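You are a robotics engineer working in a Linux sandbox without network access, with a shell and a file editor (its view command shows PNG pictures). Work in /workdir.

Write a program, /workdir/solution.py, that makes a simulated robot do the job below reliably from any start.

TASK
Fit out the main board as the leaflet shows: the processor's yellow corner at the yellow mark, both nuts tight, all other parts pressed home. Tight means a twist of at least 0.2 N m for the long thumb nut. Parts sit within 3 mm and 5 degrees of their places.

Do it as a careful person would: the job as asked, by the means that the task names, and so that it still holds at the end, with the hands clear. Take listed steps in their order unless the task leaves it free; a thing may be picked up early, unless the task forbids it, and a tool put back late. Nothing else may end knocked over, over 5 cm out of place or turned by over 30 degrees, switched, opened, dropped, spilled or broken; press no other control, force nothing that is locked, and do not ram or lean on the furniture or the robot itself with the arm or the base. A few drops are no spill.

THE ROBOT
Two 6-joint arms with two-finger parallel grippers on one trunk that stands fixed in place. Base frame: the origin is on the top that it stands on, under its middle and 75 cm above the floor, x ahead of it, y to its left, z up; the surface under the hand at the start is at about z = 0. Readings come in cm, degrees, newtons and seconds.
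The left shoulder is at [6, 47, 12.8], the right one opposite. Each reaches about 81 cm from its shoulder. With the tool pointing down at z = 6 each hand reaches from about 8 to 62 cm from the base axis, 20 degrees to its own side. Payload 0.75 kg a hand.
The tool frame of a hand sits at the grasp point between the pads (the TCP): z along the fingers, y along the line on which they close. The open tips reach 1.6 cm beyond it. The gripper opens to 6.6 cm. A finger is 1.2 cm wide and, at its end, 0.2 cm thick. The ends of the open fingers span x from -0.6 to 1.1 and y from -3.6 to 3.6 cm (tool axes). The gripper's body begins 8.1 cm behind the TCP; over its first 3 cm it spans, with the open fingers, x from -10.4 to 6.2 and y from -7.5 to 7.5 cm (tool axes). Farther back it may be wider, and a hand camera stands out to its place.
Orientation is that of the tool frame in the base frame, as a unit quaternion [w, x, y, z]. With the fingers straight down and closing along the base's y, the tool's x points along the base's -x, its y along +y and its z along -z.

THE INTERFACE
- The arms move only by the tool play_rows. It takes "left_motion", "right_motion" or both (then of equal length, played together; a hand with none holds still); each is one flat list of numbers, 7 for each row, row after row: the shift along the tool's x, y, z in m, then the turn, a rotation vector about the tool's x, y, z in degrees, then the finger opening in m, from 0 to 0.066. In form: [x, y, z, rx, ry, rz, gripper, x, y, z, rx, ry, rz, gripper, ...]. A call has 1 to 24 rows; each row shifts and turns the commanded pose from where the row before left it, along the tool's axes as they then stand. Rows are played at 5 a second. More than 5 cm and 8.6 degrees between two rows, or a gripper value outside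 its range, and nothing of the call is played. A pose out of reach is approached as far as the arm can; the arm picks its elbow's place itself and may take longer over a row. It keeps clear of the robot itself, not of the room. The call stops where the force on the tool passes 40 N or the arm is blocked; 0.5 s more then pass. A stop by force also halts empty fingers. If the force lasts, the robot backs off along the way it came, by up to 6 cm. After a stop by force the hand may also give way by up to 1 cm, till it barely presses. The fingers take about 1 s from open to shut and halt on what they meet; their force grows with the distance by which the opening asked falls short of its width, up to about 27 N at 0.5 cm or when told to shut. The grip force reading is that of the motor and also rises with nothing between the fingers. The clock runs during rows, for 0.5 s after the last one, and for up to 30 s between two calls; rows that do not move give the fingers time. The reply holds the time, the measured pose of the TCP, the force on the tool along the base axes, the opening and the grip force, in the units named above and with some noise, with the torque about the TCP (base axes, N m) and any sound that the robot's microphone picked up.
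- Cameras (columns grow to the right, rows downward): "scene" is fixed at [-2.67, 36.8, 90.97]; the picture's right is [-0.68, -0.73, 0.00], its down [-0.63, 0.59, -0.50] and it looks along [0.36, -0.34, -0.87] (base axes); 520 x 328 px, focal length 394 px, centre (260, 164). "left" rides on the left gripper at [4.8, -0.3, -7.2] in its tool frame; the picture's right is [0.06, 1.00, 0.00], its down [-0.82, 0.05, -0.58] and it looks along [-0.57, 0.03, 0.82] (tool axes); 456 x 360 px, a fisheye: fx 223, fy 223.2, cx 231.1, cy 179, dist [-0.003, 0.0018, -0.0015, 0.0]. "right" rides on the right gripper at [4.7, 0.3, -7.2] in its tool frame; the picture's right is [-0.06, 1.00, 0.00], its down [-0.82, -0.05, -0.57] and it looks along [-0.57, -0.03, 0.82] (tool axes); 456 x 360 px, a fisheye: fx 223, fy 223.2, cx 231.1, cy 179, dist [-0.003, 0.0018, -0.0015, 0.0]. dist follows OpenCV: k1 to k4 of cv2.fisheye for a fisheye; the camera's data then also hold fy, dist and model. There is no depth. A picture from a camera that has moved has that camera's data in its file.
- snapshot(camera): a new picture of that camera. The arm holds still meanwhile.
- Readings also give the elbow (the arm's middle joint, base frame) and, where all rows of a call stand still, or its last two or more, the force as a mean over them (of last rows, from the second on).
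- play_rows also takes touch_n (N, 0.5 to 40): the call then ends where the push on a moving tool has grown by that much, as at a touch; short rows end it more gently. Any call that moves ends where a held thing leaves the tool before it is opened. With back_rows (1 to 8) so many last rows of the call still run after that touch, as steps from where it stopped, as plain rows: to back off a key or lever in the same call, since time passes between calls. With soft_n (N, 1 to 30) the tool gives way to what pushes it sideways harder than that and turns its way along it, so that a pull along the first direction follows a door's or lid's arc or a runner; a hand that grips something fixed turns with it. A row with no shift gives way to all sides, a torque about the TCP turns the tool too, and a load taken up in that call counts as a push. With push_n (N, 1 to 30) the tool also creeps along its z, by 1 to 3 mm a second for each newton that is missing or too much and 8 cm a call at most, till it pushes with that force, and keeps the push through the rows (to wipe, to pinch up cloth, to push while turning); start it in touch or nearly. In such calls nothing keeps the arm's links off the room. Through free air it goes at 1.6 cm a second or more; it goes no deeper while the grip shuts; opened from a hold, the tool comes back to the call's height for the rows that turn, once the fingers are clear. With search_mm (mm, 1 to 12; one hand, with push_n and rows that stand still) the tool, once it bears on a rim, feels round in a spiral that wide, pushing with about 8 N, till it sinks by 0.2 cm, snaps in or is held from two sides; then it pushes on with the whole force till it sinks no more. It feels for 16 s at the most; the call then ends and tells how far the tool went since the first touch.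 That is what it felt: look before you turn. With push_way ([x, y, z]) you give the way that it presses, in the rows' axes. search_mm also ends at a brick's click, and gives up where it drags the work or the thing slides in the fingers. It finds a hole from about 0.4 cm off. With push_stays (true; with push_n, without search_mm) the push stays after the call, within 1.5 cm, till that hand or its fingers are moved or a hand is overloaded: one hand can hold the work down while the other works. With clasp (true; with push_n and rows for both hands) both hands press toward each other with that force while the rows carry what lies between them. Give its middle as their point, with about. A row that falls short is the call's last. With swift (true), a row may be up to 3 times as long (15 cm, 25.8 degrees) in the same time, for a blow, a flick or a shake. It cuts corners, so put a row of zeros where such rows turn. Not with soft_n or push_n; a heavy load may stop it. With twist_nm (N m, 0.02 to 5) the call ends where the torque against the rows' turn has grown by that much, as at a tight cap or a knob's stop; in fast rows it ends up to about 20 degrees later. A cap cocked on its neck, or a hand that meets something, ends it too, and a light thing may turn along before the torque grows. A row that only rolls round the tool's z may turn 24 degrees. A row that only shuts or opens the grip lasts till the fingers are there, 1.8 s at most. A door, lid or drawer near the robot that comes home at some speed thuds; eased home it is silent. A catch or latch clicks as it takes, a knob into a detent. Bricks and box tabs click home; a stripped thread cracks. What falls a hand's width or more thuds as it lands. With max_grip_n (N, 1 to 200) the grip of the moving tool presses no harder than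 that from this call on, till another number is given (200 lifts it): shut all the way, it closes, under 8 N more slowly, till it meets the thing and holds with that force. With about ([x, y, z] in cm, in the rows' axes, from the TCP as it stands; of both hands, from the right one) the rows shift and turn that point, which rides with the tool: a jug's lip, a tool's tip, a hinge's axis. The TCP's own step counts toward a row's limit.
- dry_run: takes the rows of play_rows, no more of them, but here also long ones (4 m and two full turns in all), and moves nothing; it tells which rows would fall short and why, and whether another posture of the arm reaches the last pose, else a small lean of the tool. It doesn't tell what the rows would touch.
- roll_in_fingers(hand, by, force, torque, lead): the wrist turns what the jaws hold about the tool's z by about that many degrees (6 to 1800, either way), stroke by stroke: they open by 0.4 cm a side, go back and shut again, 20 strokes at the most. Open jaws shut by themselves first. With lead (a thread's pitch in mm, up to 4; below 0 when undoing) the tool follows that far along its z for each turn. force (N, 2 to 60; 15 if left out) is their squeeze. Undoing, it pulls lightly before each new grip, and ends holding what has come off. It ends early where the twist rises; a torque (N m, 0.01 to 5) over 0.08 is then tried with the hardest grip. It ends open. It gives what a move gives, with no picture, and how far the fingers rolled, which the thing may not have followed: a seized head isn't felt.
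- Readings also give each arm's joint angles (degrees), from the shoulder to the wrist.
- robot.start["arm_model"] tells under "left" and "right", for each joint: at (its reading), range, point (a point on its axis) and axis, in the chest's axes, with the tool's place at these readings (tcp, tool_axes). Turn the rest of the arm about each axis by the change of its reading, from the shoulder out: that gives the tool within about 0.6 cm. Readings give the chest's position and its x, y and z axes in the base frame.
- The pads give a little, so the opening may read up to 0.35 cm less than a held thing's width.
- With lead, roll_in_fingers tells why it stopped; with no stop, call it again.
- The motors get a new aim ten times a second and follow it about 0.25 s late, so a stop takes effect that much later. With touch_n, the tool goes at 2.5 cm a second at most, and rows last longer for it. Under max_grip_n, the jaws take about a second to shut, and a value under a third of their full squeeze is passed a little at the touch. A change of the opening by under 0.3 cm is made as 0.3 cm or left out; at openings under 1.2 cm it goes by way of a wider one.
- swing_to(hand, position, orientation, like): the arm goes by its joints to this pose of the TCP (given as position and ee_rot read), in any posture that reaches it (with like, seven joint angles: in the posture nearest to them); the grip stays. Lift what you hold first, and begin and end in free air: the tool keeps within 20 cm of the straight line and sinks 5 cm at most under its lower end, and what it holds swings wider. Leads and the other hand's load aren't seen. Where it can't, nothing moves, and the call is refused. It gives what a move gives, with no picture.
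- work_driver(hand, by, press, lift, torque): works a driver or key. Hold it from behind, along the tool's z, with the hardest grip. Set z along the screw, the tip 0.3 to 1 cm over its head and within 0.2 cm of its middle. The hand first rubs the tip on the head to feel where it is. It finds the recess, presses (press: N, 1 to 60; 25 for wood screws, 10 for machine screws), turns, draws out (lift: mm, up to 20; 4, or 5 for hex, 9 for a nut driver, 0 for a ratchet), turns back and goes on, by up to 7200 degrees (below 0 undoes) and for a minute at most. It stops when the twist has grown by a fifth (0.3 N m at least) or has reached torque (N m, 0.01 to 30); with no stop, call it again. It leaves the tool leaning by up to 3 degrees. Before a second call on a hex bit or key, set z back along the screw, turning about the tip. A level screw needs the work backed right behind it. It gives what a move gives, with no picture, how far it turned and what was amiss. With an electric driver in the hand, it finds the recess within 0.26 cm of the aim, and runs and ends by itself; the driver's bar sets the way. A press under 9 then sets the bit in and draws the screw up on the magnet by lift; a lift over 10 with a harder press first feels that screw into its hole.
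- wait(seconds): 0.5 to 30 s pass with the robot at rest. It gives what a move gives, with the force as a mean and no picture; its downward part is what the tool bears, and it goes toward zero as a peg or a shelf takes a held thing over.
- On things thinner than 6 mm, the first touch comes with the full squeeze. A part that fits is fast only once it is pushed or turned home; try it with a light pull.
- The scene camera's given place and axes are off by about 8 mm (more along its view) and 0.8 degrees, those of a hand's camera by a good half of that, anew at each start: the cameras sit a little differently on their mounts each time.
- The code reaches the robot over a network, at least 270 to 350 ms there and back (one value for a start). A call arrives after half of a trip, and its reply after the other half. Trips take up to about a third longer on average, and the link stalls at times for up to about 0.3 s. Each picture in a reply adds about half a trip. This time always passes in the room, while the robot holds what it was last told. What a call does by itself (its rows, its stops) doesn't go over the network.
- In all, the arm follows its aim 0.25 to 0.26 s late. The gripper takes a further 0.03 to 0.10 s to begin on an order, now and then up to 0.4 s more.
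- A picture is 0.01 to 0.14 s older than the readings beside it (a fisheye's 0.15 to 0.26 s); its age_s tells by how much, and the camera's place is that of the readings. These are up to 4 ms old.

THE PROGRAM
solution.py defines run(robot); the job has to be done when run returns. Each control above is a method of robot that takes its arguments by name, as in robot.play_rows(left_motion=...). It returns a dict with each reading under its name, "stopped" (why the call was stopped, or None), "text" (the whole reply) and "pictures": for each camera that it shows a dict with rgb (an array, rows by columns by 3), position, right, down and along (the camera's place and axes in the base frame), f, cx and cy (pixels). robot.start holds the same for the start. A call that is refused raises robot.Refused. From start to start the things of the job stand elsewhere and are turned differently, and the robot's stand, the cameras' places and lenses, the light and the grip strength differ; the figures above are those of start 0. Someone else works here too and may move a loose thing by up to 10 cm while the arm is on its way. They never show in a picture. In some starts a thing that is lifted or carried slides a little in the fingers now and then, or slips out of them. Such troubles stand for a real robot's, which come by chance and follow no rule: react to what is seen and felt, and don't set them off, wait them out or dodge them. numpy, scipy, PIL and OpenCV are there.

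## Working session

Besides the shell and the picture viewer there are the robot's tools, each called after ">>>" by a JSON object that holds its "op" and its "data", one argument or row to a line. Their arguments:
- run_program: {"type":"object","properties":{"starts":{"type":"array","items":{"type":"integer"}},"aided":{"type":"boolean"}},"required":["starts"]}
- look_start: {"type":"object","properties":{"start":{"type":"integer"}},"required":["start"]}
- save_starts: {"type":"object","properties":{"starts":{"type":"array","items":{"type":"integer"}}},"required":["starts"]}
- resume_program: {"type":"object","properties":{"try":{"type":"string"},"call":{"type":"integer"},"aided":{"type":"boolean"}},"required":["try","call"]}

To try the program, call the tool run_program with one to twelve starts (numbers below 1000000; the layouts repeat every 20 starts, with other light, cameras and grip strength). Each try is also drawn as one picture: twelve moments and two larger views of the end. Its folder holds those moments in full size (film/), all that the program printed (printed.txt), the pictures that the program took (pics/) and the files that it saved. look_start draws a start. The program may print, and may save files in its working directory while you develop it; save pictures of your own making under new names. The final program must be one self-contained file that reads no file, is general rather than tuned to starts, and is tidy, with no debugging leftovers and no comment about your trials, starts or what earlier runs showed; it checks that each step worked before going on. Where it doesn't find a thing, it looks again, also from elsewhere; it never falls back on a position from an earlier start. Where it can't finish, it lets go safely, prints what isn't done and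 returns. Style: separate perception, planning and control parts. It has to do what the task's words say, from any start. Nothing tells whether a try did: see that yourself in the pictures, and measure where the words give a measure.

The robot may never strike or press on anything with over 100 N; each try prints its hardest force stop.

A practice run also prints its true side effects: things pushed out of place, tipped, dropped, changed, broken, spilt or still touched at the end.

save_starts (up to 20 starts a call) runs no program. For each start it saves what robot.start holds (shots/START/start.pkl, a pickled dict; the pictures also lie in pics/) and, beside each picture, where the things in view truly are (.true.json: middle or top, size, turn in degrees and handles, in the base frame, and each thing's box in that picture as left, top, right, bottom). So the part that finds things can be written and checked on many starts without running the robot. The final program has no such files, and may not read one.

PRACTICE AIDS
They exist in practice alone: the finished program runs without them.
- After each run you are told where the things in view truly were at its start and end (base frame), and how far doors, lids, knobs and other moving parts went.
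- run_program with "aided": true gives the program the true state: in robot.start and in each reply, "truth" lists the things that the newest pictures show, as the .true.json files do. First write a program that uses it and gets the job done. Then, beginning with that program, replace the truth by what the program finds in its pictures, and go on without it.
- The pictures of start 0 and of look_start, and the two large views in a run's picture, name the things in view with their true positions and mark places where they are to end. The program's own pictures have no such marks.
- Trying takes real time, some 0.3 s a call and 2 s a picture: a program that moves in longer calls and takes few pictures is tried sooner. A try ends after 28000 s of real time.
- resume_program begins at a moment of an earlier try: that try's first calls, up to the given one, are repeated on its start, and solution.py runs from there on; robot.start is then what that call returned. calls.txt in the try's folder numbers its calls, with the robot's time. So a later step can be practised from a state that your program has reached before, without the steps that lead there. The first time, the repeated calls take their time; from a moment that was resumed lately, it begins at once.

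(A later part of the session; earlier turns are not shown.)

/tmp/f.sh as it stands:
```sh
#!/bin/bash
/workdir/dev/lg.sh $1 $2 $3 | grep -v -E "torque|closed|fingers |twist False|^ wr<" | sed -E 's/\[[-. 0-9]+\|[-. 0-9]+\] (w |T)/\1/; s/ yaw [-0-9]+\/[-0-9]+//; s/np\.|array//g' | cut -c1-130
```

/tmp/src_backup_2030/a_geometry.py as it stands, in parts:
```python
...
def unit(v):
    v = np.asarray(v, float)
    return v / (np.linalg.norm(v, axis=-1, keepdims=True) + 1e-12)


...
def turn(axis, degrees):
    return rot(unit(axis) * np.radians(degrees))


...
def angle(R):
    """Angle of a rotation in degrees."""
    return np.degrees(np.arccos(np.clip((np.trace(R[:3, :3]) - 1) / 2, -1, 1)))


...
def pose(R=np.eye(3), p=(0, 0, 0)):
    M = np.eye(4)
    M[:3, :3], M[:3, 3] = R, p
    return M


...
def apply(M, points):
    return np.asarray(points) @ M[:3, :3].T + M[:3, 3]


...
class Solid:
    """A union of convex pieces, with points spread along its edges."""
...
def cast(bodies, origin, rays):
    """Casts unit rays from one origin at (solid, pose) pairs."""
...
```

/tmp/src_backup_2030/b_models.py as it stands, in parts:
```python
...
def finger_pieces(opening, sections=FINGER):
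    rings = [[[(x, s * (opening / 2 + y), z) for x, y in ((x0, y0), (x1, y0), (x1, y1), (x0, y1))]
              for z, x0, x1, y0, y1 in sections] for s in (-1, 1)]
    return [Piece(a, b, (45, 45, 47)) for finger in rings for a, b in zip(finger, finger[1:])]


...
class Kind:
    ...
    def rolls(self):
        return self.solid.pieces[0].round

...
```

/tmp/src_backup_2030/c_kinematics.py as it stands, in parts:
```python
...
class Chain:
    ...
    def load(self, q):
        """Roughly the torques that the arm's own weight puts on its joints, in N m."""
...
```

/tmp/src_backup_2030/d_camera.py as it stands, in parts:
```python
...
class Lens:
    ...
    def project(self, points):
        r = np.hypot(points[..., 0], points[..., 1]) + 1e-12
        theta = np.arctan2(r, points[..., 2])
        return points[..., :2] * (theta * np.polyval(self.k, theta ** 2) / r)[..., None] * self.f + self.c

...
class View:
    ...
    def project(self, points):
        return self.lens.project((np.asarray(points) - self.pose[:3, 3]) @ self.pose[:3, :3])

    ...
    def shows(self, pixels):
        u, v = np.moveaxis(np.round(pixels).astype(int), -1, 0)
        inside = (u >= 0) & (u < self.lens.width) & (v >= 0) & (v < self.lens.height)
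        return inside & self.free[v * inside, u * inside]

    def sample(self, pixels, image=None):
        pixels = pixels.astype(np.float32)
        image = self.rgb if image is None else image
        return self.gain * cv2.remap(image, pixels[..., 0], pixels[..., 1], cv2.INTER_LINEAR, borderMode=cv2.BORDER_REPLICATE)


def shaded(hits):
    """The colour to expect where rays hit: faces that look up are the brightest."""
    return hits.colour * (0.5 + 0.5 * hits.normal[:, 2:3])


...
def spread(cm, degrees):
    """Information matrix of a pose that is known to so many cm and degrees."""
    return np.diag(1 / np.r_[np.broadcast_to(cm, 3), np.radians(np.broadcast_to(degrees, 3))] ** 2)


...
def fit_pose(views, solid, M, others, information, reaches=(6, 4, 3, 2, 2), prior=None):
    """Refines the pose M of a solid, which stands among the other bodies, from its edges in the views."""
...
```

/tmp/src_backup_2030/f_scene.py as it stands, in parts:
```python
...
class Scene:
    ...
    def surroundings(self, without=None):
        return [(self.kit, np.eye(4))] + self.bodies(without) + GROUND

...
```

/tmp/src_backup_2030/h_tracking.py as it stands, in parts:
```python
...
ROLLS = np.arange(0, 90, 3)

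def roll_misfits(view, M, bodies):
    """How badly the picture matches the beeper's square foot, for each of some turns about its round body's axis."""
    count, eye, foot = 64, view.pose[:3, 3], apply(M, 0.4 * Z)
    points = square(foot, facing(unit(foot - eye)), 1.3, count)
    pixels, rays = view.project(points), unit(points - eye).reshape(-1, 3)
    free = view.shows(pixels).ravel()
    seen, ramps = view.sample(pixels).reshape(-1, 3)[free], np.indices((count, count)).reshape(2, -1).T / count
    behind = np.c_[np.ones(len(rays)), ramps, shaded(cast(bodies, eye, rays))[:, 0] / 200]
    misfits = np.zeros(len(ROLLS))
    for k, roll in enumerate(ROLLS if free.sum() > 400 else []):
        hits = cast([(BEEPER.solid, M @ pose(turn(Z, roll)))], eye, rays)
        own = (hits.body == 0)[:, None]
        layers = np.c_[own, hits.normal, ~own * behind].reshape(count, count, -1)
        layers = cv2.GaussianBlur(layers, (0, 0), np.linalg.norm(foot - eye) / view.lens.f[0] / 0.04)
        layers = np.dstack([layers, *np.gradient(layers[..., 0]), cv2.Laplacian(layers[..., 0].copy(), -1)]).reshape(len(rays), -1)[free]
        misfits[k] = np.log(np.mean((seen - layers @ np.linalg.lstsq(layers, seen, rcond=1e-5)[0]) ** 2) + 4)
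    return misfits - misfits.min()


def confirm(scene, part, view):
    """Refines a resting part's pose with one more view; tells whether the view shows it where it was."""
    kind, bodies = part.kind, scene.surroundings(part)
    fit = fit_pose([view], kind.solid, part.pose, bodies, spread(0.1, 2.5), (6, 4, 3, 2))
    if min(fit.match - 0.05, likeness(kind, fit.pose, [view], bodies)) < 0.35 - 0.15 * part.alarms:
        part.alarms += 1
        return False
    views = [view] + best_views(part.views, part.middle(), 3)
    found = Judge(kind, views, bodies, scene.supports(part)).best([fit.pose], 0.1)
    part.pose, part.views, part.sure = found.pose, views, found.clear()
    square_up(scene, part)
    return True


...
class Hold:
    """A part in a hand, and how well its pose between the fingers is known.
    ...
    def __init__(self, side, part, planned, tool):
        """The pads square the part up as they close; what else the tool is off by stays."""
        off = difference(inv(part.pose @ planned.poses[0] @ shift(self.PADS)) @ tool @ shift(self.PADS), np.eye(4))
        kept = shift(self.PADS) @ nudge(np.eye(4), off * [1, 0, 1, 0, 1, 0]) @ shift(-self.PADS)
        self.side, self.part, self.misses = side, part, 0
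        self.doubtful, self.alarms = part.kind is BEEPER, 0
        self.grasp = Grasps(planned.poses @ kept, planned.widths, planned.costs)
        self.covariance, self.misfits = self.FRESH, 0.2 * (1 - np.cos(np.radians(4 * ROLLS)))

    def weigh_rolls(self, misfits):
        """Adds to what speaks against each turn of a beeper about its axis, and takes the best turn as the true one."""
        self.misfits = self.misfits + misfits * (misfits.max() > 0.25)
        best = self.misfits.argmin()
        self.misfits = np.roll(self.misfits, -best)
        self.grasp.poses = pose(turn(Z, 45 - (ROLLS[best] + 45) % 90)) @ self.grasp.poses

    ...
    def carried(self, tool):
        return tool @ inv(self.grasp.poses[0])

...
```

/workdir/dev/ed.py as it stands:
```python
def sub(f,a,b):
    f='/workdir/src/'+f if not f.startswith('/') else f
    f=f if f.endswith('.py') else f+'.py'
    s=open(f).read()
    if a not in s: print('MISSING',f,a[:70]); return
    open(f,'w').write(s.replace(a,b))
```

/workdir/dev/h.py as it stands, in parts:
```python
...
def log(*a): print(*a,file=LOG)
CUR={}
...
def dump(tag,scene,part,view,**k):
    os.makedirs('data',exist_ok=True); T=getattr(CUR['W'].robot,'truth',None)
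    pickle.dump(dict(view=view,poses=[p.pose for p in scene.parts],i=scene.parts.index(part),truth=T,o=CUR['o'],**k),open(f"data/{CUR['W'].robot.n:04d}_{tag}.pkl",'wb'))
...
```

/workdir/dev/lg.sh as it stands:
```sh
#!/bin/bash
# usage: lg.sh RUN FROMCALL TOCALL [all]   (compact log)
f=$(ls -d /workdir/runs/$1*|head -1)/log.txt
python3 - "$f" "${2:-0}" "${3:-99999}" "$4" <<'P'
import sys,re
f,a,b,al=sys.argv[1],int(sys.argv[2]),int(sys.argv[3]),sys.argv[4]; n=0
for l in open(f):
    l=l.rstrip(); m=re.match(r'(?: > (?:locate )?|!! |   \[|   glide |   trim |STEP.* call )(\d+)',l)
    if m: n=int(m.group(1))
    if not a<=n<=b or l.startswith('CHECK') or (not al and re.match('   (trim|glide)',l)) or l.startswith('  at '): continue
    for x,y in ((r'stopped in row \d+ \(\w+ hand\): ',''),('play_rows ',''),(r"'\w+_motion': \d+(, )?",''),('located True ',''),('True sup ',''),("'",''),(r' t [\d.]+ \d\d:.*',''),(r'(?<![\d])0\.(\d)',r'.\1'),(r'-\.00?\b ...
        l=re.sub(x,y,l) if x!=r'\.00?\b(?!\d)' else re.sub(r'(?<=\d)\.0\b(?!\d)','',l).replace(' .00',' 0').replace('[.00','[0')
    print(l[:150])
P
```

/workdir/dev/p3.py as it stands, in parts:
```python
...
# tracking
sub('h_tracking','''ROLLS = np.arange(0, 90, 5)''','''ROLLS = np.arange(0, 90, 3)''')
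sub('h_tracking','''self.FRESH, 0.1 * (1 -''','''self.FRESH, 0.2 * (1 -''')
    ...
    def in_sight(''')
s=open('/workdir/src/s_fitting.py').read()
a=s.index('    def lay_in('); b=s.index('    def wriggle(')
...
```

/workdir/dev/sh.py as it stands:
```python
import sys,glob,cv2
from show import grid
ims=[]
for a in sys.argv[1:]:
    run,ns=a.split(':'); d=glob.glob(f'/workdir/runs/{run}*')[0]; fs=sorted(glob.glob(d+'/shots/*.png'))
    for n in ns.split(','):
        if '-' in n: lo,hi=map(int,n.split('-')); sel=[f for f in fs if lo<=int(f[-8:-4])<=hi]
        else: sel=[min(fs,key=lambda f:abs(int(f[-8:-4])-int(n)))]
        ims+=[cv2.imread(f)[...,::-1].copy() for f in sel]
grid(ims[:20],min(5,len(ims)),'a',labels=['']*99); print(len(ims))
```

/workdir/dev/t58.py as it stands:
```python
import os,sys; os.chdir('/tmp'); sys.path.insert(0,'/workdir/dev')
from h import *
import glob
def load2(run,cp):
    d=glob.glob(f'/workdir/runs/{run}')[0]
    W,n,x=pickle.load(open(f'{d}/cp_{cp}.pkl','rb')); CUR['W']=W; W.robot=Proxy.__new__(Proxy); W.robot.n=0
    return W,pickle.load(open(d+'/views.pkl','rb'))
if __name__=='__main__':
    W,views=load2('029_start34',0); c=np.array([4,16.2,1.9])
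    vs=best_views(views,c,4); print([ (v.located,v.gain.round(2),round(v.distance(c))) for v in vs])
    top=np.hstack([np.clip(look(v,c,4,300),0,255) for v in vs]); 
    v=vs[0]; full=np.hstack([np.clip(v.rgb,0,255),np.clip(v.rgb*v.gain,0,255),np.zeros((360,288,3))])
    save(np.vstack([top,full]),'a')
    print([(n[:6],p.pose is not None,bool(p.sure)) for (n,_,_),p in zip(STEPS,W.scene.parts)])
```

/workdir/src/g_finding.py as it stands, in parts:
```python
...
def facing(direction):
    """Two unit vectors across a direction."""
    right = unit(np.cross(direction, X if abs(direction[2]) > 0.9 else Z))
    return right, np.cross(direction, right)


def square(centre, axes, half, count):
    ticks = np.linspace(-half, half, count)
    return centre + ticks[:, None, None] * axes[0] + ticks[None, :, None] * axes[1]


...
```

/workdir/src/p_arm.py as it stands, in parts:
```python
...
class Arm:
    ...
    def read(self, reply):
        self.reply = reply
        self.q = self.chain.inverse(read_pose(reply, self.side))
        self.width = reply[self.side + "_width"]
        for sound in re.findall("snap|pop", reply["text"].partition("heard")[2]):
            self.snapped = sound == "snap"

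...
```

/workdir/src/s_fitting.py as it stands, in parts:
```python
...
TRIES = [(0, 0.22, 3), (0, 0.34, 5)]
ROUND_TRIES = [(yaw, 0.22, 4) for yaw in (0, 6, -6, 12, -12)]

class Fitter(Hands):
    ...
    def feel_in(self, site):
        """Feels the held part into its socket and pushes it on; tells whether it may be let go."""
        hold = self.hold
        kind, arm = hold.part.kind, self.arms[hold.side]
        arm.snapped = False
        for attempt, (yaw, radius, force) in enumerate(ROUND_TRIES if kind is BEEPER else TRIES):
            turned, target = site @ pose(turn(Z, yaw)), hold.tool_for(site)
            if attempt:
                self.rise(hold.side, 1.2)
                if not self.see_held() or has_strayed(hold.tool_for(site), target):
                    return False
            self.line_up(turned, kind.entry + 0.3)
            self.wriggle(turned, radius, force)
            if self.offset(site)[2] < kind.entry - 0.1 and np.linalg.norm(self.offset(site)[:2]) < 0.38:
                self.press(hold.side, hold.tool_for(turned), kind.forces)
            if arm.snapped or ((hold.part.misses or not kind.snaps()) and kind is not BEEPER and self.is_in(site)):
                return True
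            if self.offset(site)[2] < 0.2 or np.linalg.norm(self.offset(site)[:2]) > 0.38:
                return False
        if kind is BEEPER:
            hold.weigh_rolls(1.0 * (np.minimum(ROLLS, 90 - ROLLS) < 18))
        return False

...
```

View /workdir/v/a.png

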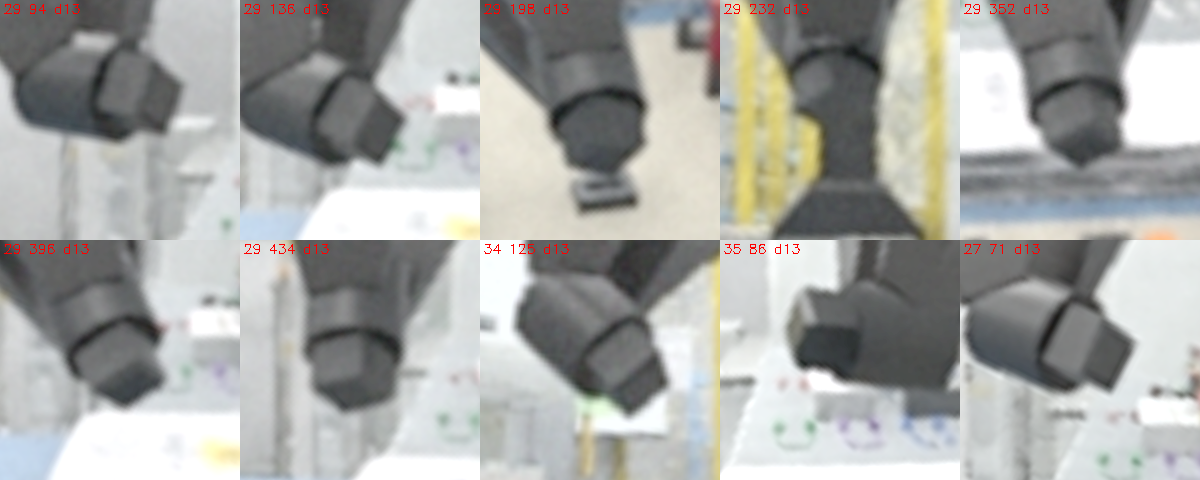

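```bash
cd /workdir/dev; cat > t63.py <<'E'
from t58 import *
import re,copy
cases=[]
for d in sorted(glob.glob('/workdir/runs/02[89]_start*')):
    L=open(d+'/log.txt').read().split('\n'); call=None; on=False
    for l in L:
        if l.startswith('STEP'): on='beeper' in l
        if not on: continue
        if m:=re.match(r' > (\d+) seat',l): call=int(m[1])
        elif call and (m:=re.search(r'beeper w.*T err\[(.*)\] yaw (\S+)/(\S+) tilt',l)): cases.append((d,call,(int(m[2])-int(m[3])+45)%90-45)); call=None
out=[]
for d,call,err in cases:
    f=d+'/data/%04d_held.pkl'%call
    if not os.path.exists(f): continue
    D=pickle.load(open(f,'rb'))
    if len(D['view'])<2: continue
    W,n,x=pickle.load(open(d+'/cp_1.pkl','rb')); CUR['W']=W
    for p,M in zip(W.scene.parts,D['poses']): p.pose=M
    part=W.scene.parts[D['i']]; H=Hold.__new__(Hold); H.part=part; H.grasp=copy.deepcopy(D['grasp']); H.covariance=D['cov']; H.alarms=0; H.misfits=np.zeros(30); H.weigh_rolls=lambda m:None
    bodies=W.scene.surroundings(part)+[(Solid(HAND_BODY+finger_pieces(w),100),T) for w,T in D['hands']]
    Hold.update0(H,D['view'],bodies,D['tool']); M=H.carried(D['tool'])
    ms=[roll_misfits(v,M,bodies) for v in D['view']]; m=sum(ms)
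    out.append((d,call,err,M,D['view'],bodies))
    print(d[-3:],call,'err after',err,'argmin',(ROLLS[m.argmin()]+45)%90-45,'max %.2f %.2f'%(ms[0].max(),ms[1].max()),''.join('%d'%min(9,v*10) for v in np.roll(m,15)))
E
python3 t63.py 2>&1 | cut -c1-120
```

```text
rt0 56 err after 0 argmin -3 max 0.22 0.10 111222221100000000000011111111
t10 56 err after -5 argmin 0 max 0.01 0.13 111111110000000000000000000111
105 116 err after 1 argmin -6 max 0.54 0.12 555433210000000011233455566666
105 152 err after 3 argmin 3 max 0.02 0.72 776655444332110000001123345667
115 65 err after 9 argmin 12 max 0.02 0.14 111111111111100000000000000000
115 82 err after 6 argmin 18 max 0.03 0.12 111111111110000000000000000001
116 129 err after -5 argmin -6 max 0.01 0.12 000000000000000000000001111110
t12 265 err after -4 argmin 3 max 0.15 0.11 222222222111000000000011111222
t21 72 err after -3 argmin -3 max 0.07 0.06 010000100000000000000110001100
t22 95 err after -6 argmin 3 max 0.03 0.19 211111111000000000000001111122
t23 101 err after 1 argmin 0 max 0.01 0.36 233333332211000000000111112222
t25 74 err after 2 argmin 3 max 0.12 0.31 333322221111100000001122233333
t26 73 err after -4 argmin 3 max 0.01 0.13 111111110000000000000000000111
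t27 71 err after -10 argmin -15 max 0.02 0.27 211110100000000011122222222222
t28 73 err after -7 argmin -6 max 0.01 0.07 000000000000000000000000000000
t29 94 err after -7 argmin 6 max 0.02 0.13 110101000000000000000000000011
t29 136 err after -25 argmin -27 max 0.01 0.10 000000000000000001111010000000
t29 198 err after -20 argmin -39 max 0.01 0.75 000000111233445567776543321000
t29 232 err after -17 argmin -33 max 0.21 0.06 000000000001111122221111111100
t29 352 err after 35 argmin 42 max 0.18 0.05 000000001111111122121111000000
t29 396 err after 17 argmin 9 max 0.04 0.09 111111111110000000000000000111
t29 434 err after 0 argmin -42 max 0.17 0.18 000000000111222222222222111100
t31 93 err after -2 argmin 0 max 0.00 0.10 000000000000000000000000001000
t33 74 err after 9 argmin 21 max 0.06 0.16 111122211211011000000000001011
t34 125 err after 21 argmin 21 max 0.00 0.20 111121111111100000000000001111
t34 203 err after -4 argmin -3 max 0.01 0.11 100100000000000000000000000000
t35 86 err after -29 argmin -42 max 0.15 0.25 000011111111111111112222221110
t35 148 err after 4 argmin -3 max 0.01 0.13 111111110000000000000111111111
t35 174 err after 2 argmin 3 max 0.02 0.29 222222222211100000000011112222
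t35 198 err after -3 argmin -3 max 0.02 0.18 111110100000000000000111111111
```

```bash
cd /workdir/dev; cat >> t63.py <<'E'
res=[]
for d,call,err,M,V,bodies in out:
    m=sum(roll_misfits(v,M,bodies) for v in V)
    if m.max()>0.25:
        if (d[-2:],call) in (('29',232),('35',174),('05',152)): continue
        k=(m+0.2*(1-np.cos(np.radians(4*ROLLS)))).argmin(); err=(err+ROLLS[k]+45)%90-45
    res.append((d[-3:],call,err,M,V,bodies))
pickle.dump(res,open('/tmp/rolls.pkl','wb'))
E
python3 t63.py >/dev/null 2>&1; cat > t64.py <<'E'
from t58 import *
R=pickle.load(open('/tmp/rolls.pkl','rb'))
def new(view,M,bodies,grow=5,floor=4,fill=3):
    count, eye, foot = 64, view.pose[:3, 3], apply(M, 0.4 * Z)
    points = square(foot, facing(unit(foot - eye)), 1.3, count)
    pixels, rays = view.project(points), unit(points - eye).reshape(-1, 3)
    seen, blur = view.sample(pixels).astype(np.float32), np.linalg.norm(foot - eye) / view.lens.f[0] / 0.04
    hits = [cast([(BEEPER.solid, M @ pose(turn(Z, roll)))], eye, rays) for roll in ROLLS]
    looks = np.array([np.c_[h.body == 0, h.normal] for h in hits]).reshape(len(ROLLS), count, count, 4)
    changing = cv2.dilate((np.ptp(looks, axis=0).max(2) > 0.3).astype(np.uint8), np.ones((grow, grow))) > 0
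    outside = (cv2.dilate(looks[..., 0].max(0).astype(np.uint8), np.ones((5, 5))) == 0).astype(np.float32)[..., None]
    behind = (cv2.GaussianBlur(seen * outside, (0, 0), fill)+1e-4*128) / (cv2.GaussianBlur(outside, (0, 0), fill)[..., None] + 1e-4)
    free = (view.shows(pixels) & changing)
    ramps = np.indices((count, count)).transpose(1,2,0) / count
    known = shaded(cast(bodies, eye, rays))[:, 0].reshape(count,count,1) / 200
    misfits = np.zeros(len(ROLLS))
    if free.sum() < 150: return misfits
    for k, L in enumerate(looks):
        own = L[..., :1]
        layers = cv2.GaussianBlur(np.dstack([L, (1 - own) * np.dstack([np.ones((count,count)), behind/200, known])]), (0, 0), blur)
        layers = np.dstack([layers, *np.gradient(layers[..., 0]), cv2.Laplacian(layers[..., 0].copy(), -1)])[free]
        y=seen[free]
        if LOG_: y=40*np.log(y+30)
        misfits[k] = np.log(np.mean((y - layers @ np.linalg.lstsq(layers, y, rcond=1e-5)[0]) ** 2) + floor)
    return misfits - misfits.min()
def ph(m): return (np.degrees(np.angle(-(m*np.exp(4j*np.radians(ROLLS))).sum()))/4)
def am(m): return (ROLLS[m.argmin()]+45)%90-45
w=lambda a:(np.array(a)+45)%90-45
if __name__=='__main__':
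  for name,f,lg in (('old',roll_misfits,0),('new',new,0),('newlog',lambda *a:new(*a,floor=1),1),('g3',lambda *a:new(*a,grow=3,floor=1),1),('g9',lambda *a:new(*a,grow=9,floor=1),1)):
    LOG_=lg
    ms=[[f(v,M,b) for v in V] for _,_,_,M,V,b in R]; t=np.array([r[2] for r in R])
    for lab,sel in (('both',lambda m:m[0]+m[1]),('watch',lambda m:m[1])):
        a=w([am(sel(m)) for m in ms]-t); p=w([ph(sel(m)) for m in ms]-t)
        print(name,lab,'argmin rms %.1f med %.1f  phase rms %.1f med %.1f'%(np.sqrt(np.mean(a**2)),np.median(abs(a)),np.sqrt(np.mean(p**2)),np.median(abs(p))),'max med %.2f'%np.median([sel(m).max() for m in ms]),a.round().astype(int).tolist() if lab=='both' else '')
  print(t.tolist())
E
python3 t64.py 2>&1 | cut -c1-220
```

```text
old both argmin rms 8.8 med 3.5  phase rms 9.0 med 7.0 max med 0.20 [0, 5, -4, 3, 12, -1, 4, 0, 9, -1, -2, 7, 1, 1, 13, -2, 2, -16, 7, -8, -30, 2, 12, 0, 1, -13, -7, 0]
old watch argmin rms 8.2 med 3.5  phase rms 8.7 med 6.3 max med 0.13 
new both argmin rms 6.7 med 2.5  phase rms 7.6 med 4.7 max med 1.37 [0, 5, -1, 3, 0, -4, 1, 0, 6, 2, 4, 7, -2, 4, 10, -2, 2, -4, 4, 1, -30, 2, 3, 0, 1, -4, -4, 0]
new watch argmin rms 7.4 med 3.0  phase rms 8.0 med 4.6 max med 1.21 
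newlog both argmin rms 7.1 med 4.0  phase rms 7.3 med 4.0 max med 1.02 [-3, 5, -1, 3, 0, -1, 1, 6, 6, 2, 4, 7, 7, 4, 10, 4, -4, -4, 4, 1, -30, 2, 3, -3, 1, -4, -7, 0]
newlog watch argmin rms 7.2 med 4.0  phase rms 7.5 med 4.0 max med 0.84 
g3 both argmin rms 7.2 med 3.0  phase rms 7.1 med 3.5 max med 1.11 [-3, 5, -1, 3, 12, -1, 1, 3, 6, 2, -2, 7, -2, 4, 7, 4, -7, -4, 4, 1, -30, 2, 3, -3, 1, -4, -7, 0]
g3 watch argmin rms 7.0 med 3.0  phase rms 7.1 med 3.1 max med 1.03 
g9 both argmin rms 7.9 med 4.0  phase rms 7.8 med 4.7 max med 0.77 [0, 5, -1, 12, 0, -7, 1, 6, 6, 2, 4, 7, 7, 7, 13, 4, 2, -4, 4, 1, -30, 2, 3, 0, 1, -7, -10, 0]
g9 watch argmin rms 7.8 med 4.0  phase rms 8.0 med 4.7 max med 0.70 
[-3, -5, -2, 9, 6, -5, -1, -3, -6, 1, 5, -4, -16, -7, -7, -25, -41, -17, 35, 17, -12, -2, 9, 21, -4, -29, 4, -3]
```

```bash
cd /workdir/dev; cat > t65.py <<'E'
import t64
from t64 import *
t64.LOG_=0
for d in sorted(glob.glob('/workdir/runs/029_start*')):
    W,n,x=pickle.load(open(d+'/cp_1.pkl','rb')); o=[]
    for f in sorted(glob.glob(d+'/data/*_confirm.pkl'))[:14]:
        D=pickle.load(open(f,'rb')); part=W.scene.parts[D['i']]
        if part.kind is not BEEPER or part.pose is None: continue
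        for p,M in zip(W.scene.parts,D['poses']): p.pose=M
        b=W.scene.surroundings(part); M=fit_pose([D['view']],BEEPER.solid,part.pose,b,spread(.1,2.5)).pose
        a,c=roll_misfits(D['view'],M,b),new(D['view'],M,b)
        o.append('%s %d(%.1f)/%d(%.1f)'%('U' if M[2,2]>.9 else 'L',am(a),a.max(),am(c),c.max()))
    print(d[-2:],'  '.join(o[:6]))
E
python3 t65.py 2>&1 | cut -c1-200
```

```text
21 L -24(0.0)/42(0.1)
22 L -12(0.8)/-6(1.4)  L 12(0.8)/9(1.5)  L 0(0.2)/-3(1.2)
23 L 27(0.2)/9(0.9)  L -6(0.0)/-6(0.5)  L -3(0.1)/-3(1.2)  L 0(0.3)/0(1.3)
25 L -27(0.2)/-3(1.2)
26 L 0(0.2)/0(0.7)
27 L -15(0.0)/-15(0.5)
28 L -3(0.1)/6(0.6)
29 L 0(0.2)/-6(1.0)  L -9(0.2)/-15(1.1)  L 0(0.1)/27(0.2)  U -9(0.0)/42(0.1)  U -15(0.0)/33(0.1)  U -39(0.0)/3(0.4)
31 L -3(0.2)/0(0.9)  L 6(0.4)/0(1.9)  L -3(0.4)/-3(1.3)
33 L 12(0.0)/12(0.7)
34 L 9(0.0)/-45(0.1)  L 15(0.5)/15(2.2)  L 0(0.2)/0(0.9)
35 L -30(0.0)/15(0.1)  L -42(0.0)/-15(0.1)  L 0(0.2)/0(0.8)
```

```bash
cd /workdir/dev; python3 - <<'E'
from ed import sub
s=open('/workdir/src/h_tracking.py').read()
i,j=s.index('def roll_misfits'),s.index('def confirm')
s=s[:i]+'''def roll_misfits(view, M, bodies):
    """How badly the picture matches the beeper's square foot, for each of some turns about its round body's axis.

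    Only pixels count that change with the turn; what lies behind them is guessed from the pixels around."""
    count, eye, foot = 64, view.pose[:3, 3], apply(M, 0.4 * Z)
    points = square(foot, facing(unit(foot - eye)), 1.3, count)
    pixels, rays = view.project(points), unit(points - eye).reshape(-1, 3)
    hits = [cast([(BEEPER.solid, M @ pose(turn(Z, roll)))], eye, rays) for roll in ROLLS]
    looks = np.reshape([np.c_[hit.body == 0, hit.normal] for hit in hits], (-1, count, count, 4))
    changing, covered = (cv2.dilate(mask.astype(np.uint8), np.ones((5, 5))) > 0
                         for mask in (np.ptp(looks, axis=0).max(2) > 0.3, looks[..., 0].max(0)))
    seen, free, misfits = view.sample(pixels), view.shows(pixels) & changing, np.zeros(len(ROLLS))
    around = cv2.GaussianBlur(np.dstack([seen, np.full((count, count), 200.0)]) * (~covered[..., None] + 1e-4), (0, 0), 3)
    behind = np.dstack([around / around[..., 3:], shaded(cast(bodies, eye, rays))[:, 0].reshape(count, count) / 200])
    for k, look in enumerate(looks if free.sum() > 150 else []):
        layers = np.dstack([look, (1 - look[..., :1]) * behind])
        layers = cv2.GaussianBlur(layers, (0, 0), np.linalg.norm(foot - eye) / view.lens.f[0] / 0.04)
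        layers = np.dstack([layers, *np.gradient(layers[..., 0]), cv2.Laplacian(layers[..., 0].copy(), -1)])[free]
        misfits[k] = np.log(np.mean((seen[free] - layers @ np.linalg.lstsq(layers, seen[free], rcond=1e-5)[0]) ** 2) + 4)
    return misfits - misfits.min()


'''+s[j:]
open('/workdir/src/h_tracking.py','w').write(s)
sub('h_tracking','self.FRESH, 0.2 * (1 - np.cos','self.FRESH, 0.15 * (1 - np.cos')
sub('s_fitting','hold.weigh_rolls(1.0 * (np.minimum(ROLLS, 90 - ROLLS) < 18))','hold.weigh_rolls(0.5 * (np.minimum(ROLLS, 90 - ROLLS) < 15))')
sub('s_fitting','ROUND_TRIES = [(yaw, 0.22, 4) for yaw in (0, 6, -6, 12, -12)]','ROUND_TRIES = [(0, 0.22, 4), (6, 0.3, 4), (-6, 0.3, 4), (0, 0.34, 5)]')
E
sed -i "s/for name,f,lg in (.*/for name,f,lg in (('src',roll_misfits,0),):/" t64.py; python3 t64.py | cut -c1-220;  /tmp/f.sh 029_start22 760 1000 | head -90
```

```text
src both argmin rms 6.7 med 2.5  phase rms 7.6 med 4.7 max med 1.37 [0, 5, -1, 3, 0, -4, 1, 0, 6, 2, 4, 7, -2, 4, 10, -2, 2, -4, 4, 1, -30, 2, 3, 0, 1, -4, -4, 0]
src watch argmin rms 7.4 med 3.0  phase rms 8.0 med 4.6 max med 1.21 
[-3, -5, -2, 9, 6, -5, -1, -3, -6, 1, 5, -4, -16, -7, -7, -25, -41, -17, 35, 17, -12, -2, 9, 21, -4, -29, 4, -3]
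 [763] heard: snap
 bore 18 to True
STEP 16 green card call 765
 > 765 pick l w5.4 t28 c7.6
 confirm ok T[-.44 .10 -.12] tilt 102/98
 > locate 772 [14.863 27.295 1.284]
 find 2 views (([15.54, 27.18, 2.7 ]), ([ .01, .01, -1. ]), True_, T[-.16 .18 0] tilt 180/179)
 > 776 pick l w1.8 t15 c8.2
 confirm True False T[-.15 .18 0] tilt 179/180
!! 780 green card: the hand was held up
 > locate 780 [15.548 27.185 2.7 ]
 find 2 views (([18.66, 28.03, .52]), ([ .14, .99, -0. ]), True_, T[-.14 .23 .02] tilt 90/90)
 > 784 pick l w5.4 t53lo c8.1
 confirm ok T[-.14 .22 -.04] tilt 90/91
!! 790 green card: the hand was held up
 held1 True m .85 .86 w 5.32 T[-.10 .22 0] tilt 86/86
 > 792 stage l w5.4 t43 c5.8 @-24.6,21.2 up[-1, .0, .0]
 held1 True m 1.19 1.20 w 5.31 T[-.01 .02 .14] tilt 92/91
 confirm ok T[-.05 0 0] tilt 90/90
 > 801 pick l w.8 t60lo c2.6
 confirm False True noloc T[1.65 -1.80 -3.10] tilt 90/90
!! 804 green card: is not where it should be
 > locate 805 [-23.149 18.905 3. ]
 find 2 views (([-25.19, 20.34, .53]), ([ .15, .99, -0. ]), True_, T[-.09 -.06 .03] tilt 90/90)
 > 809 pick l w5.4 t39 c7.9
 confirm ok T[-.05 -.02 .08] tilt 90/90
 held1 True m 1.39 1.39 w 5.31 T[-.08 -.06 .02] tilt 90/90
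 > 817 stage l w5.4 t60lo c6.2 @-24.6,21.2 up[-1, .0, .0]
 held1 True m 1.65 w 5.31 T[-.12 .03 -.02] tilt 90/90
 confirm ok T[-.17 -.01 -.02] tilt 90/90
 > 825 pick l w.8 t60lo c2.6
 confirm False True noloc T[-1.27 .69 -.12] tilt 91/90
!! 827 green card: is not where it should be
 > locate 828 [-22.968 18.99 3. ]
 find 2 views None
 find 4 views None
 find 22 views None
 find 22 views None
 find 22 views None
 find 22 views None
 find 22 views None
 find 22 views None
 find 22 views None
 find 22 views None
!! 873 green card: is not to be found
 > locate 873 [-22.968 18.99 3. ]
 find 2 views None
 find 4 views None
 find 6 views None
 find 24 views None
 find 24 views None
 find 24 views None
 find 24 views None
 find 24 views None
 find 24 views None
 find 24 views None
!! 924 green card: is not to be found
 > locate 924 [-22.028 8.247 .519]
 find 2 views (([-21.76, 18.38, 3.78]), ([-1. , -0. , .01]), True_, T[-.06 -.02 -.02] tilt 90/90)
 > 929 pick l w.8 t15lo c5.7
 confirm False True T[-.06 -.02 -.02] tilt 90/90
!! 931 green card: is not where it should be
 > locate 931 [-21.762 18.378 3. ]
 find 2 views (([-21.79, 18.36, 3.81]), ([-1. , -.01, .01]), True_, T[-.09 -.04 .01] tilt 90/90)
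 > 935 pick l w.8 t15lo c6.2
 confirm ok T[-.08 -.04 0] tilt 90/90
 held1 True m 1.11 1.17 w .69 T[-.17 -.08 -.04] tilt 90/91
 > 943 stage l w.8 t17lo c5.4 @19.6,27.3 up[-1, .0, .0]
 held1 True m 1.08 1.08 w .69 T[-.10 .20 -.06] tilt 86/88
 confirm ok T[-.17 .19 0] tilt 90/90
 > 952 pick l w.8 t45lo c2.5
 confirm ok T[-.17 .23 -.04] tilt 90/90
 held1 True m 1.26 1.27 w .69 T[-.12 .23 -.05] tilt 90/90
 > 961 seat l w.8 t45 c1.8
 held1 False m .69 .68 w .69 T[.07 .04 -.09] tilt 1/0
 > 963 inspect
 held2 True m .95 .96 w .69 T[.05 .02 .04] tilt 46/46
 > 967 seat l w.8 t45 c1.8
 held1 True m .74 .78 w .69 T[-.03 .05 -.02] tilt 0/0
 wr> [.09 .25 .56 | .2 -.4 .5]
 held1 True m .70 .71 w .69 T[0 .04 -.03] tilt 1/0
 wr> [-.14 .02 .24 | .3 -.2 .2]
 [987] heard: snap
 bore 12 to True
END 990 2507.6 19:51:32 rss 254 cpu 319
```

```bash
cd /workdir/dev; dev=.; ./lg.sh 029_start22 765 828 all | sed -E 's/ yaw [-0-9]+\/[-0-9]+//' | cut -c1-150; python3 sh.py 029_start22:765-830
```

```text
 glide 765 err [.26 .32 -.16 | .3 -.2 .3] F [-.1, -.4, -7.4]
STEP 16 green card call 765
 > 765 pick l w5.4 t28 c7.6
 confirm ok [0 .01 -.02 | -.1 .2 0] T[-.44 .10 -.12] tilt 102/98
 glide 768 err [-.90 .72 -.60 | -.4 .2 .6] F [-13.2, 3.3, 4.5]
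 glide 769 err [-.43 .83 -.57 | -.2 .1 .6] F [-11.7, 4.6, 8]
!! 771 green card: the fingers did not meet as they should
 glide 772 err [-.44 .56 -.27 | 0 .1 -.1] F [.5, -.8, -8]
 > locate 772 [14.863 27.295 1.284]
 find 2 views (array([15.54, 27.18, 2.7 ]), array([ .01, .01, -1. ]), np.True_, T[-.16 .18 0] tilt 180/179)
 > 776 pick l w1.8 t15 c8.2
 confirm True False [0 0 0 | 0 -.1 .0] T[-.15 .18 0] tilt 179/180
!! 780 green card: the hand was held up
 > locate 780 [15.548 27.185 2.7 ]
 find 2 views (array([18.66, 28.03, .52]), array([ .14, .99, -0. ]), np.True_, T[-.14 .23 .02] tilt 90/90)
 > 784 pick l w5.4 t53lo c8.1
 confirm ok [-.01 0 -.03 | -1.1 -.8 0] T[-.14 .22 -.04] tilt 90/91
 glide 787 err [.21 .54 -1.01 | -.3 .8 -.1] F [2.8, 4.8, 10]
 closed [.21 .54 -.56 | -.3 .8 -.1] then [.08 -.01 0 | -.3 0 .5]
!! 790 green card: the hand was held up
 glide 791 err [-.02 .13 -1.38 | -.2 1.1 -.2] F [.7, .1, -9.3]
 held1 True m .85 .86 [.02 0 .01 | .2 1.7 -.2] w 5.32 T[-.10 .22 0] tilt 86/86
 > 792 stage l w5.4 t43 c5.8 @-24.6,21.2 up[-1, .0, .0]
 held1 True m 1.19 1.20 [.03 .01 .08 | .1 1.4 .0] w 5.31 T[-.01 .02 .14] tilt 92/91
 glide 796 err [.06 -.03 -.31 | .2 .8 -.6] F [2.7, -.3, 5.4]
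 glide 797 err [-.06 0 -.09 | -.1 .7 -.2] F [2.2, 3.3, 12.9]
 glide 798 err [-.18 -.19 .17 | -.5 1 -.3] F [-4.2, 13.4, 34.8]
 glide 800 err [.24 -.15 -.43 | .6 .8 -.1] F [-1.3, -1.3, -8.9]
 confirm ok [.06 .11 -.12 | .2 -1 -.1] T[-.05 0 0] tilt 90/90
 > 801 pick l w.8 t60lo c2.6
 confirm False True noloc [0 0 0 | .0 .0 .0] T[1.65 -1.80 -3.10] tilt 90/90
!! 804 green card: is not where it should be
 > locate 805 [-23.149 18.905 3. ]
 find 2 views (array([-25.19, 20.34, .53]), array([ .15, .99, -0. ]), np.True_, T[-.09 -.06 .03] tilt 90/90)
 > 809 pick l w5.4 t39 c7.9
 confirm ok [.03 .04 .03 | .2 -.3 -.1] T[-.05 -.02 .08] tilt 90/90
 glide 812 err [.08 -.04 -.03 | .0 .1 .0] F [1.3, -1.9, 4.7]
 glide 813 err [.06 0 -.04 | .1 .0 .0] F [.8, -2.7, 5]
 glide 814 err [.04 .04 -.07 | .2 0 .1] F [2, -2.7, 5.5]
 closed [.04 .04 -.07 | .2 0 .1] then [-.07 .01 -.01 | 0 .1 .1]
 glide 816 err [.09 -.03 -.12 | .1 .2 .2] F [-.4, .1, -8.6]
 held1 True m 1.39 1.39 [-.07 -.01 -.03 | -.1 -.3 .1] w 5.31 T[-.08 -.06 .02] tilt 90/90
 > 817 stage l w5.4 t60lo c6.2 @-24.6,21.2 up[-1, .0, .0]
 held1 True m 1.65 [-.02 0 .03 | .2 .1 .0] w 5.31 T[-.12 .03 -.02] tilt 90/90
 glide 820 err [.12 -.04 .02 | 0 .1 .1] F [1.6, -.9, 5.3]
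 glide 821 err [.08 -.01 .13 | .1 .0 .3] F [3.3, -.2, 5.3]
 glide 822 err [.03 -.02 .09 | -.2 -.1 .3] F [2.1, .1, 7.6]
 glide 824 err [.12 -.07 -.08 | -.2 .1 -.1] F [-1.5, .1, -8.7]
 confirm ok [-.01 .01 -.01 | -.3 .4 .2] T[-.17 -.01 -.02] tilt 90/90
 > 825 pick l w.8 t60lo c2.6
 confirm False True noloc [0 0 0 | .0 .0 .0] T[-1.27 .69 -.12] tilt 91/90
!! 827 green card: is not where it should be
 > locate 828 [-22.968 18.99 3. ]
 find 2 views None
 find 4 views None
 find 22 views None
 find 22 views None
 find 22 views None
 find 22 views None
 find 22 views None
 find 22 views None
 find 22 views None
 find 22 views None
12
```

```bash
cd /workdir; cat src/j_room.py; sed -n 66,92p src/b_models.py
```

```text
# ======================================================================================
# Planning: free space, routes and viewpoints
# ======================================================================================

# Up to this height, things that have been moved may stand anywhere.
STRAYS = 3.8


def hand_points():
    """Points on the hand's skin: place with the fingers shut, the way each moves as they open, and its grade of margin."""
    rows = []
    for back in (0, 0.3, 0.6, 1.0, 1.5, 2.1, 2.8, 3.6, 4.6, 5.8, 7.0, 8.2, 9.2):
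        x0, x1, y0, y1 = (np.interp(back, TIP[2] - FINGER[:, 0], FINGER[:, k]) for k in range(1, 5))
        grade = 1 + np.searchsorted([1.2, 3.0, 5.0], back)
        rows += [(x, s * y, TIP[2] - back, s, grade) for x in np.linspace(x0, x1, 5) for y in (y0, y1) for s in (-1, 1)]
    rows = np.array(rows + [(*point, 0, 5) for point in Solid(HAND_BODY, 2.4).points], np.float32)
    return rows[:, :3], rows[:, 3], rows[:, 4].astype(int)


HAND_POINTS, HAND_SIDES, HAND_GRADES = hand_points()


def skin(poses, openings):
    """The hand's points for an array of tool poses with their openings."""
    poses = poses.astype(np.float32)
    points = HAND_POINTS @ np.swapaxes(poses[:, :3, :3], 1, 2) + poses[:, None, :3, 3]
    half = np.broadcast_to(openings, len(poses)).astype(np.float32) / 2
    return points + (half[:, None] * HAND_SIDES)[..., None] * poses[:, None, :3, 1]


class Room:
    """The heights of what is in the way, widened by several grades of margin."""

    MARGINS = np.array([0, 0.1, 0.2, 0.4, 0.7, 1.2, 1.8, 2.4])

    def __init__(self, scene, without=None):
        levels = [np.maximum(np.maximum(scene.heights(without), scene.clutter), scene.blanket)]
        for step in np.round(np.diff(self.MARGINS) / CELL).astype(int):
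            levels.append(cv2.dilate(levels[-1], cv2.getStructuringElement(cv2.MORPH_ELLIPSE, (2 * step + 1,) * 2)))
        self.levels = np.array(levels)

    def gap(self, points, grades, floor=0.0):
        """How high each point is above what lies within its margin, and above a floor."""
        return points[..., 2] - np.maximum(self.levels[(grades, *cell_of(points))], floor)

    def hand_gap(self, poses, openings, wider=0, floor=0.0):
        gaps = [(self.gap(skin(poses[k:k + 500], np.broadcast_to(openings, len(poses))[k:k + 500]), HAND_GRADES + wider, floor)
                 - 0.6 * self.MARGINS[HAND_GRADES - 1]).min(1) for k in range(0, len(poses), 500)]
        return np.concatenate(gaps + [[]])

    def opening_for(self, tool, grasp, most):
        """How far the fingers should open round a part, with the tool at a pose: by the most leeway that there is room for."""
        for leeway, wider in ((1.8, 1), (1.3, 1), (LEEWAY, 0)):
            if leeway <= most and self.hand_gap(tool[None], grasp.openings(leeway), wider)[0] > 0:
                return grasp.openings(leeway)[0]
        return grasp.openings(SCANT)[0]

    def in_sight(self, eyes, target, beyond):
        """Whether lines from the eyes to a target stay free till they are within a given distance of it."""
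        lines = target + unit(eyes - target)[:, None] * np.linspace(beyond, beyond + 10, 40)[:, None]
        return self.gap(lines, 1).min(1) > 0


def between_postures(path, step=0.03):
    return np.vstack([np.linspace(a, b, 2 + int(np.abs((b - a) * [1, 1, 1, 0.5, 0.5, 0.25]).max() / step))[1:]
                      for a, b in zip(path, path[1:])])


def route(eyes, room, side, start, goal, opening, load=None):
    """Postures that lead from start to goal, with the arm raised at the shoulder as far as is needed.

    load: the points, in the tool's frame, of what the hand holds."""
    def gaps(postures):
        poses = eyes.tool(side, postures)
        gap = room.hand_gap(poses, opening, 2, STRAYS)
        if load is not None:
            gap = np.minimum(gap, room.gap(load @ np.swapaxes(poses[:, :3, :3], 1, 2) + poses[:, None, :3, 3], 4, STRAYS).min(1))
        return gap

    def lifts(q):
        raised = q - np.radians([0, 2, 4, 7, 11, 16, 23, 32])[:, None] * np.eye(6)[1]
        return list(raised[gaps(raised) > 1.0]) or [raised[-1]]

    best, best_gap = None, -np.inf
    ups, downs = lifts(start), lifts(goal)
    for k in range(max(len(ups), len(downs))):
        up, down = ups[min(k, len(ups) - 1)], downs[min(k, len(downs) - 1)]
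        gap = gaps(between_postures([up, down])).min()
        if gap > best_gap:
            best, best_gap = [up, down, goal], gap
        if gap > 1.0:
            break
    return best


def viewpoint(eyes, room, side, start, target, distance, taken, rng, steep=0.6, size=2.0):
    """A posture from which the hand's camera sees the target, near to start and from a way not yet taken, or None."""
    count, mount = 1500, eyes.calibration.mount(side)
    poses = np.tile(np.eye(4), (count, 1, 1))
    lean = Rotation.from_rotvec(np.c_[rng.normal(0, 0.45, (count, 2)), np.zeros(count)]).as_matrix()
    poses[:, :3, :3] = lean @ about(2, rng.uniform(-np.pi, np.pi, count)) @ DOWN
    sight = unit(np.c_[rng.uniform(-0.2, 0.2, count), rng.uniform(-0.4, -0.1, count), np.ones(count)]) @ mount[:3, :3].T
    ranges = distance * rng.uniform(0.95, 1.35, count)
    poses[:, :3, 3] = target - np.einsum("nij,nj->ni", poses[:, :3, :3], mount[:3, 3] + sight * ranges[:, None])
    postures, cameras = eyes.posture(side, poses), (poses @ mount)[:, :3, 3]
    ways = unit(cameras - target)
    usable = np.flatnonzero((eyes.calibration.chains[side].margin(postures) > 4) & (ways[:, 2] > 0.35))
    usable = usable[(room.hand_gap(poses[usable], WIDEST, 2, STRAYS) > 1.2) & room.in_sight(cameras[usable], target, size)]
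    if not len(usable):
        return None
    novelty = np.min([np.linalg.norm(ways - way, axis=1) for way in taken] + [np.full(count, 0.9)], axis=0)
    score = novelty + steep * ways[:, 2] - ranges / distance - 0.08 * np.abs(postures - start).max(1)
    return postures[usable[score[usable].argmax()]]

# The hand, in the tool's frame. A finger's sections are z, then x from and to, then y from and to, counted from the opening.
TIP = np.array([0.35, 0, 1.58])
CAMERA_PLACE = np.array([4.8, 0, -7.2])
WIDEST = 6.6
FINGER = np.array([(1.58, -0.16, 0.86, 0.02, 0.2), (-3.0, -1.9, 1.72, 0.39, 2.07), (-4.2, -2.5, 2.6, 0.48, 2.5),
                   (-5.4, -2.9, 2.8, 0.56, 2.7), (-7.7, -2.3, 2.2, 0.6, 2.7)])
HAND_BODY = [box(0, 0, 5.2, 14.8, -10.0, -7.7, BLACK), box(-0.9, -0.2, 5.4, 4.4, -13.5, -10.0, BLACK),
             disc(0, 0, 7.6, -22.0, -13.5, BLACK, 8),
             Piece(*[[(5.7, y, -7.4), (6.5, y, -8.8), (5.2, y, -9.7), (4.3, y, -8.3)] for y in (-1.0, 1.0)], BLACK),
             Piece(*[[(-10.6, y, -9.6), (-11.8, y, -12.0), (-7.6, y, -14.0), (-3.6, y, -13.6), (-3.6, y, -11.6)]
                     for y in (-2.3, 2.3)], BLACK)]


def finger_pieces(opening, sections=FINGER):
    rings = [[[(x, s * (opening / 2 + y), z) for x, y in ((x0, y0), (x1, y0), (x1, y1), (x0, y1))]
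              for z, x0, x1, y0, y1 in sections] for s in (-1, 1)]
    return [Piece(a, b, (45, 45, 47)) for finger in rings for a, b in zip(finger, finger[1:])]


@dataclass(eq=False)
class Kind:
    """A kind of part. Its origin is the middle of its underside, and seated its axes are the kit's.

    grips: where fingers can pinch it, as middle, closing axis and width. turns: how many ways round it fits.
    entry: how far above its seat it first meets its socket. tell: the colour that gives it away.
    forces: the pushes to try till it snaps home. packed: the places in the kit that are made for it."""
```

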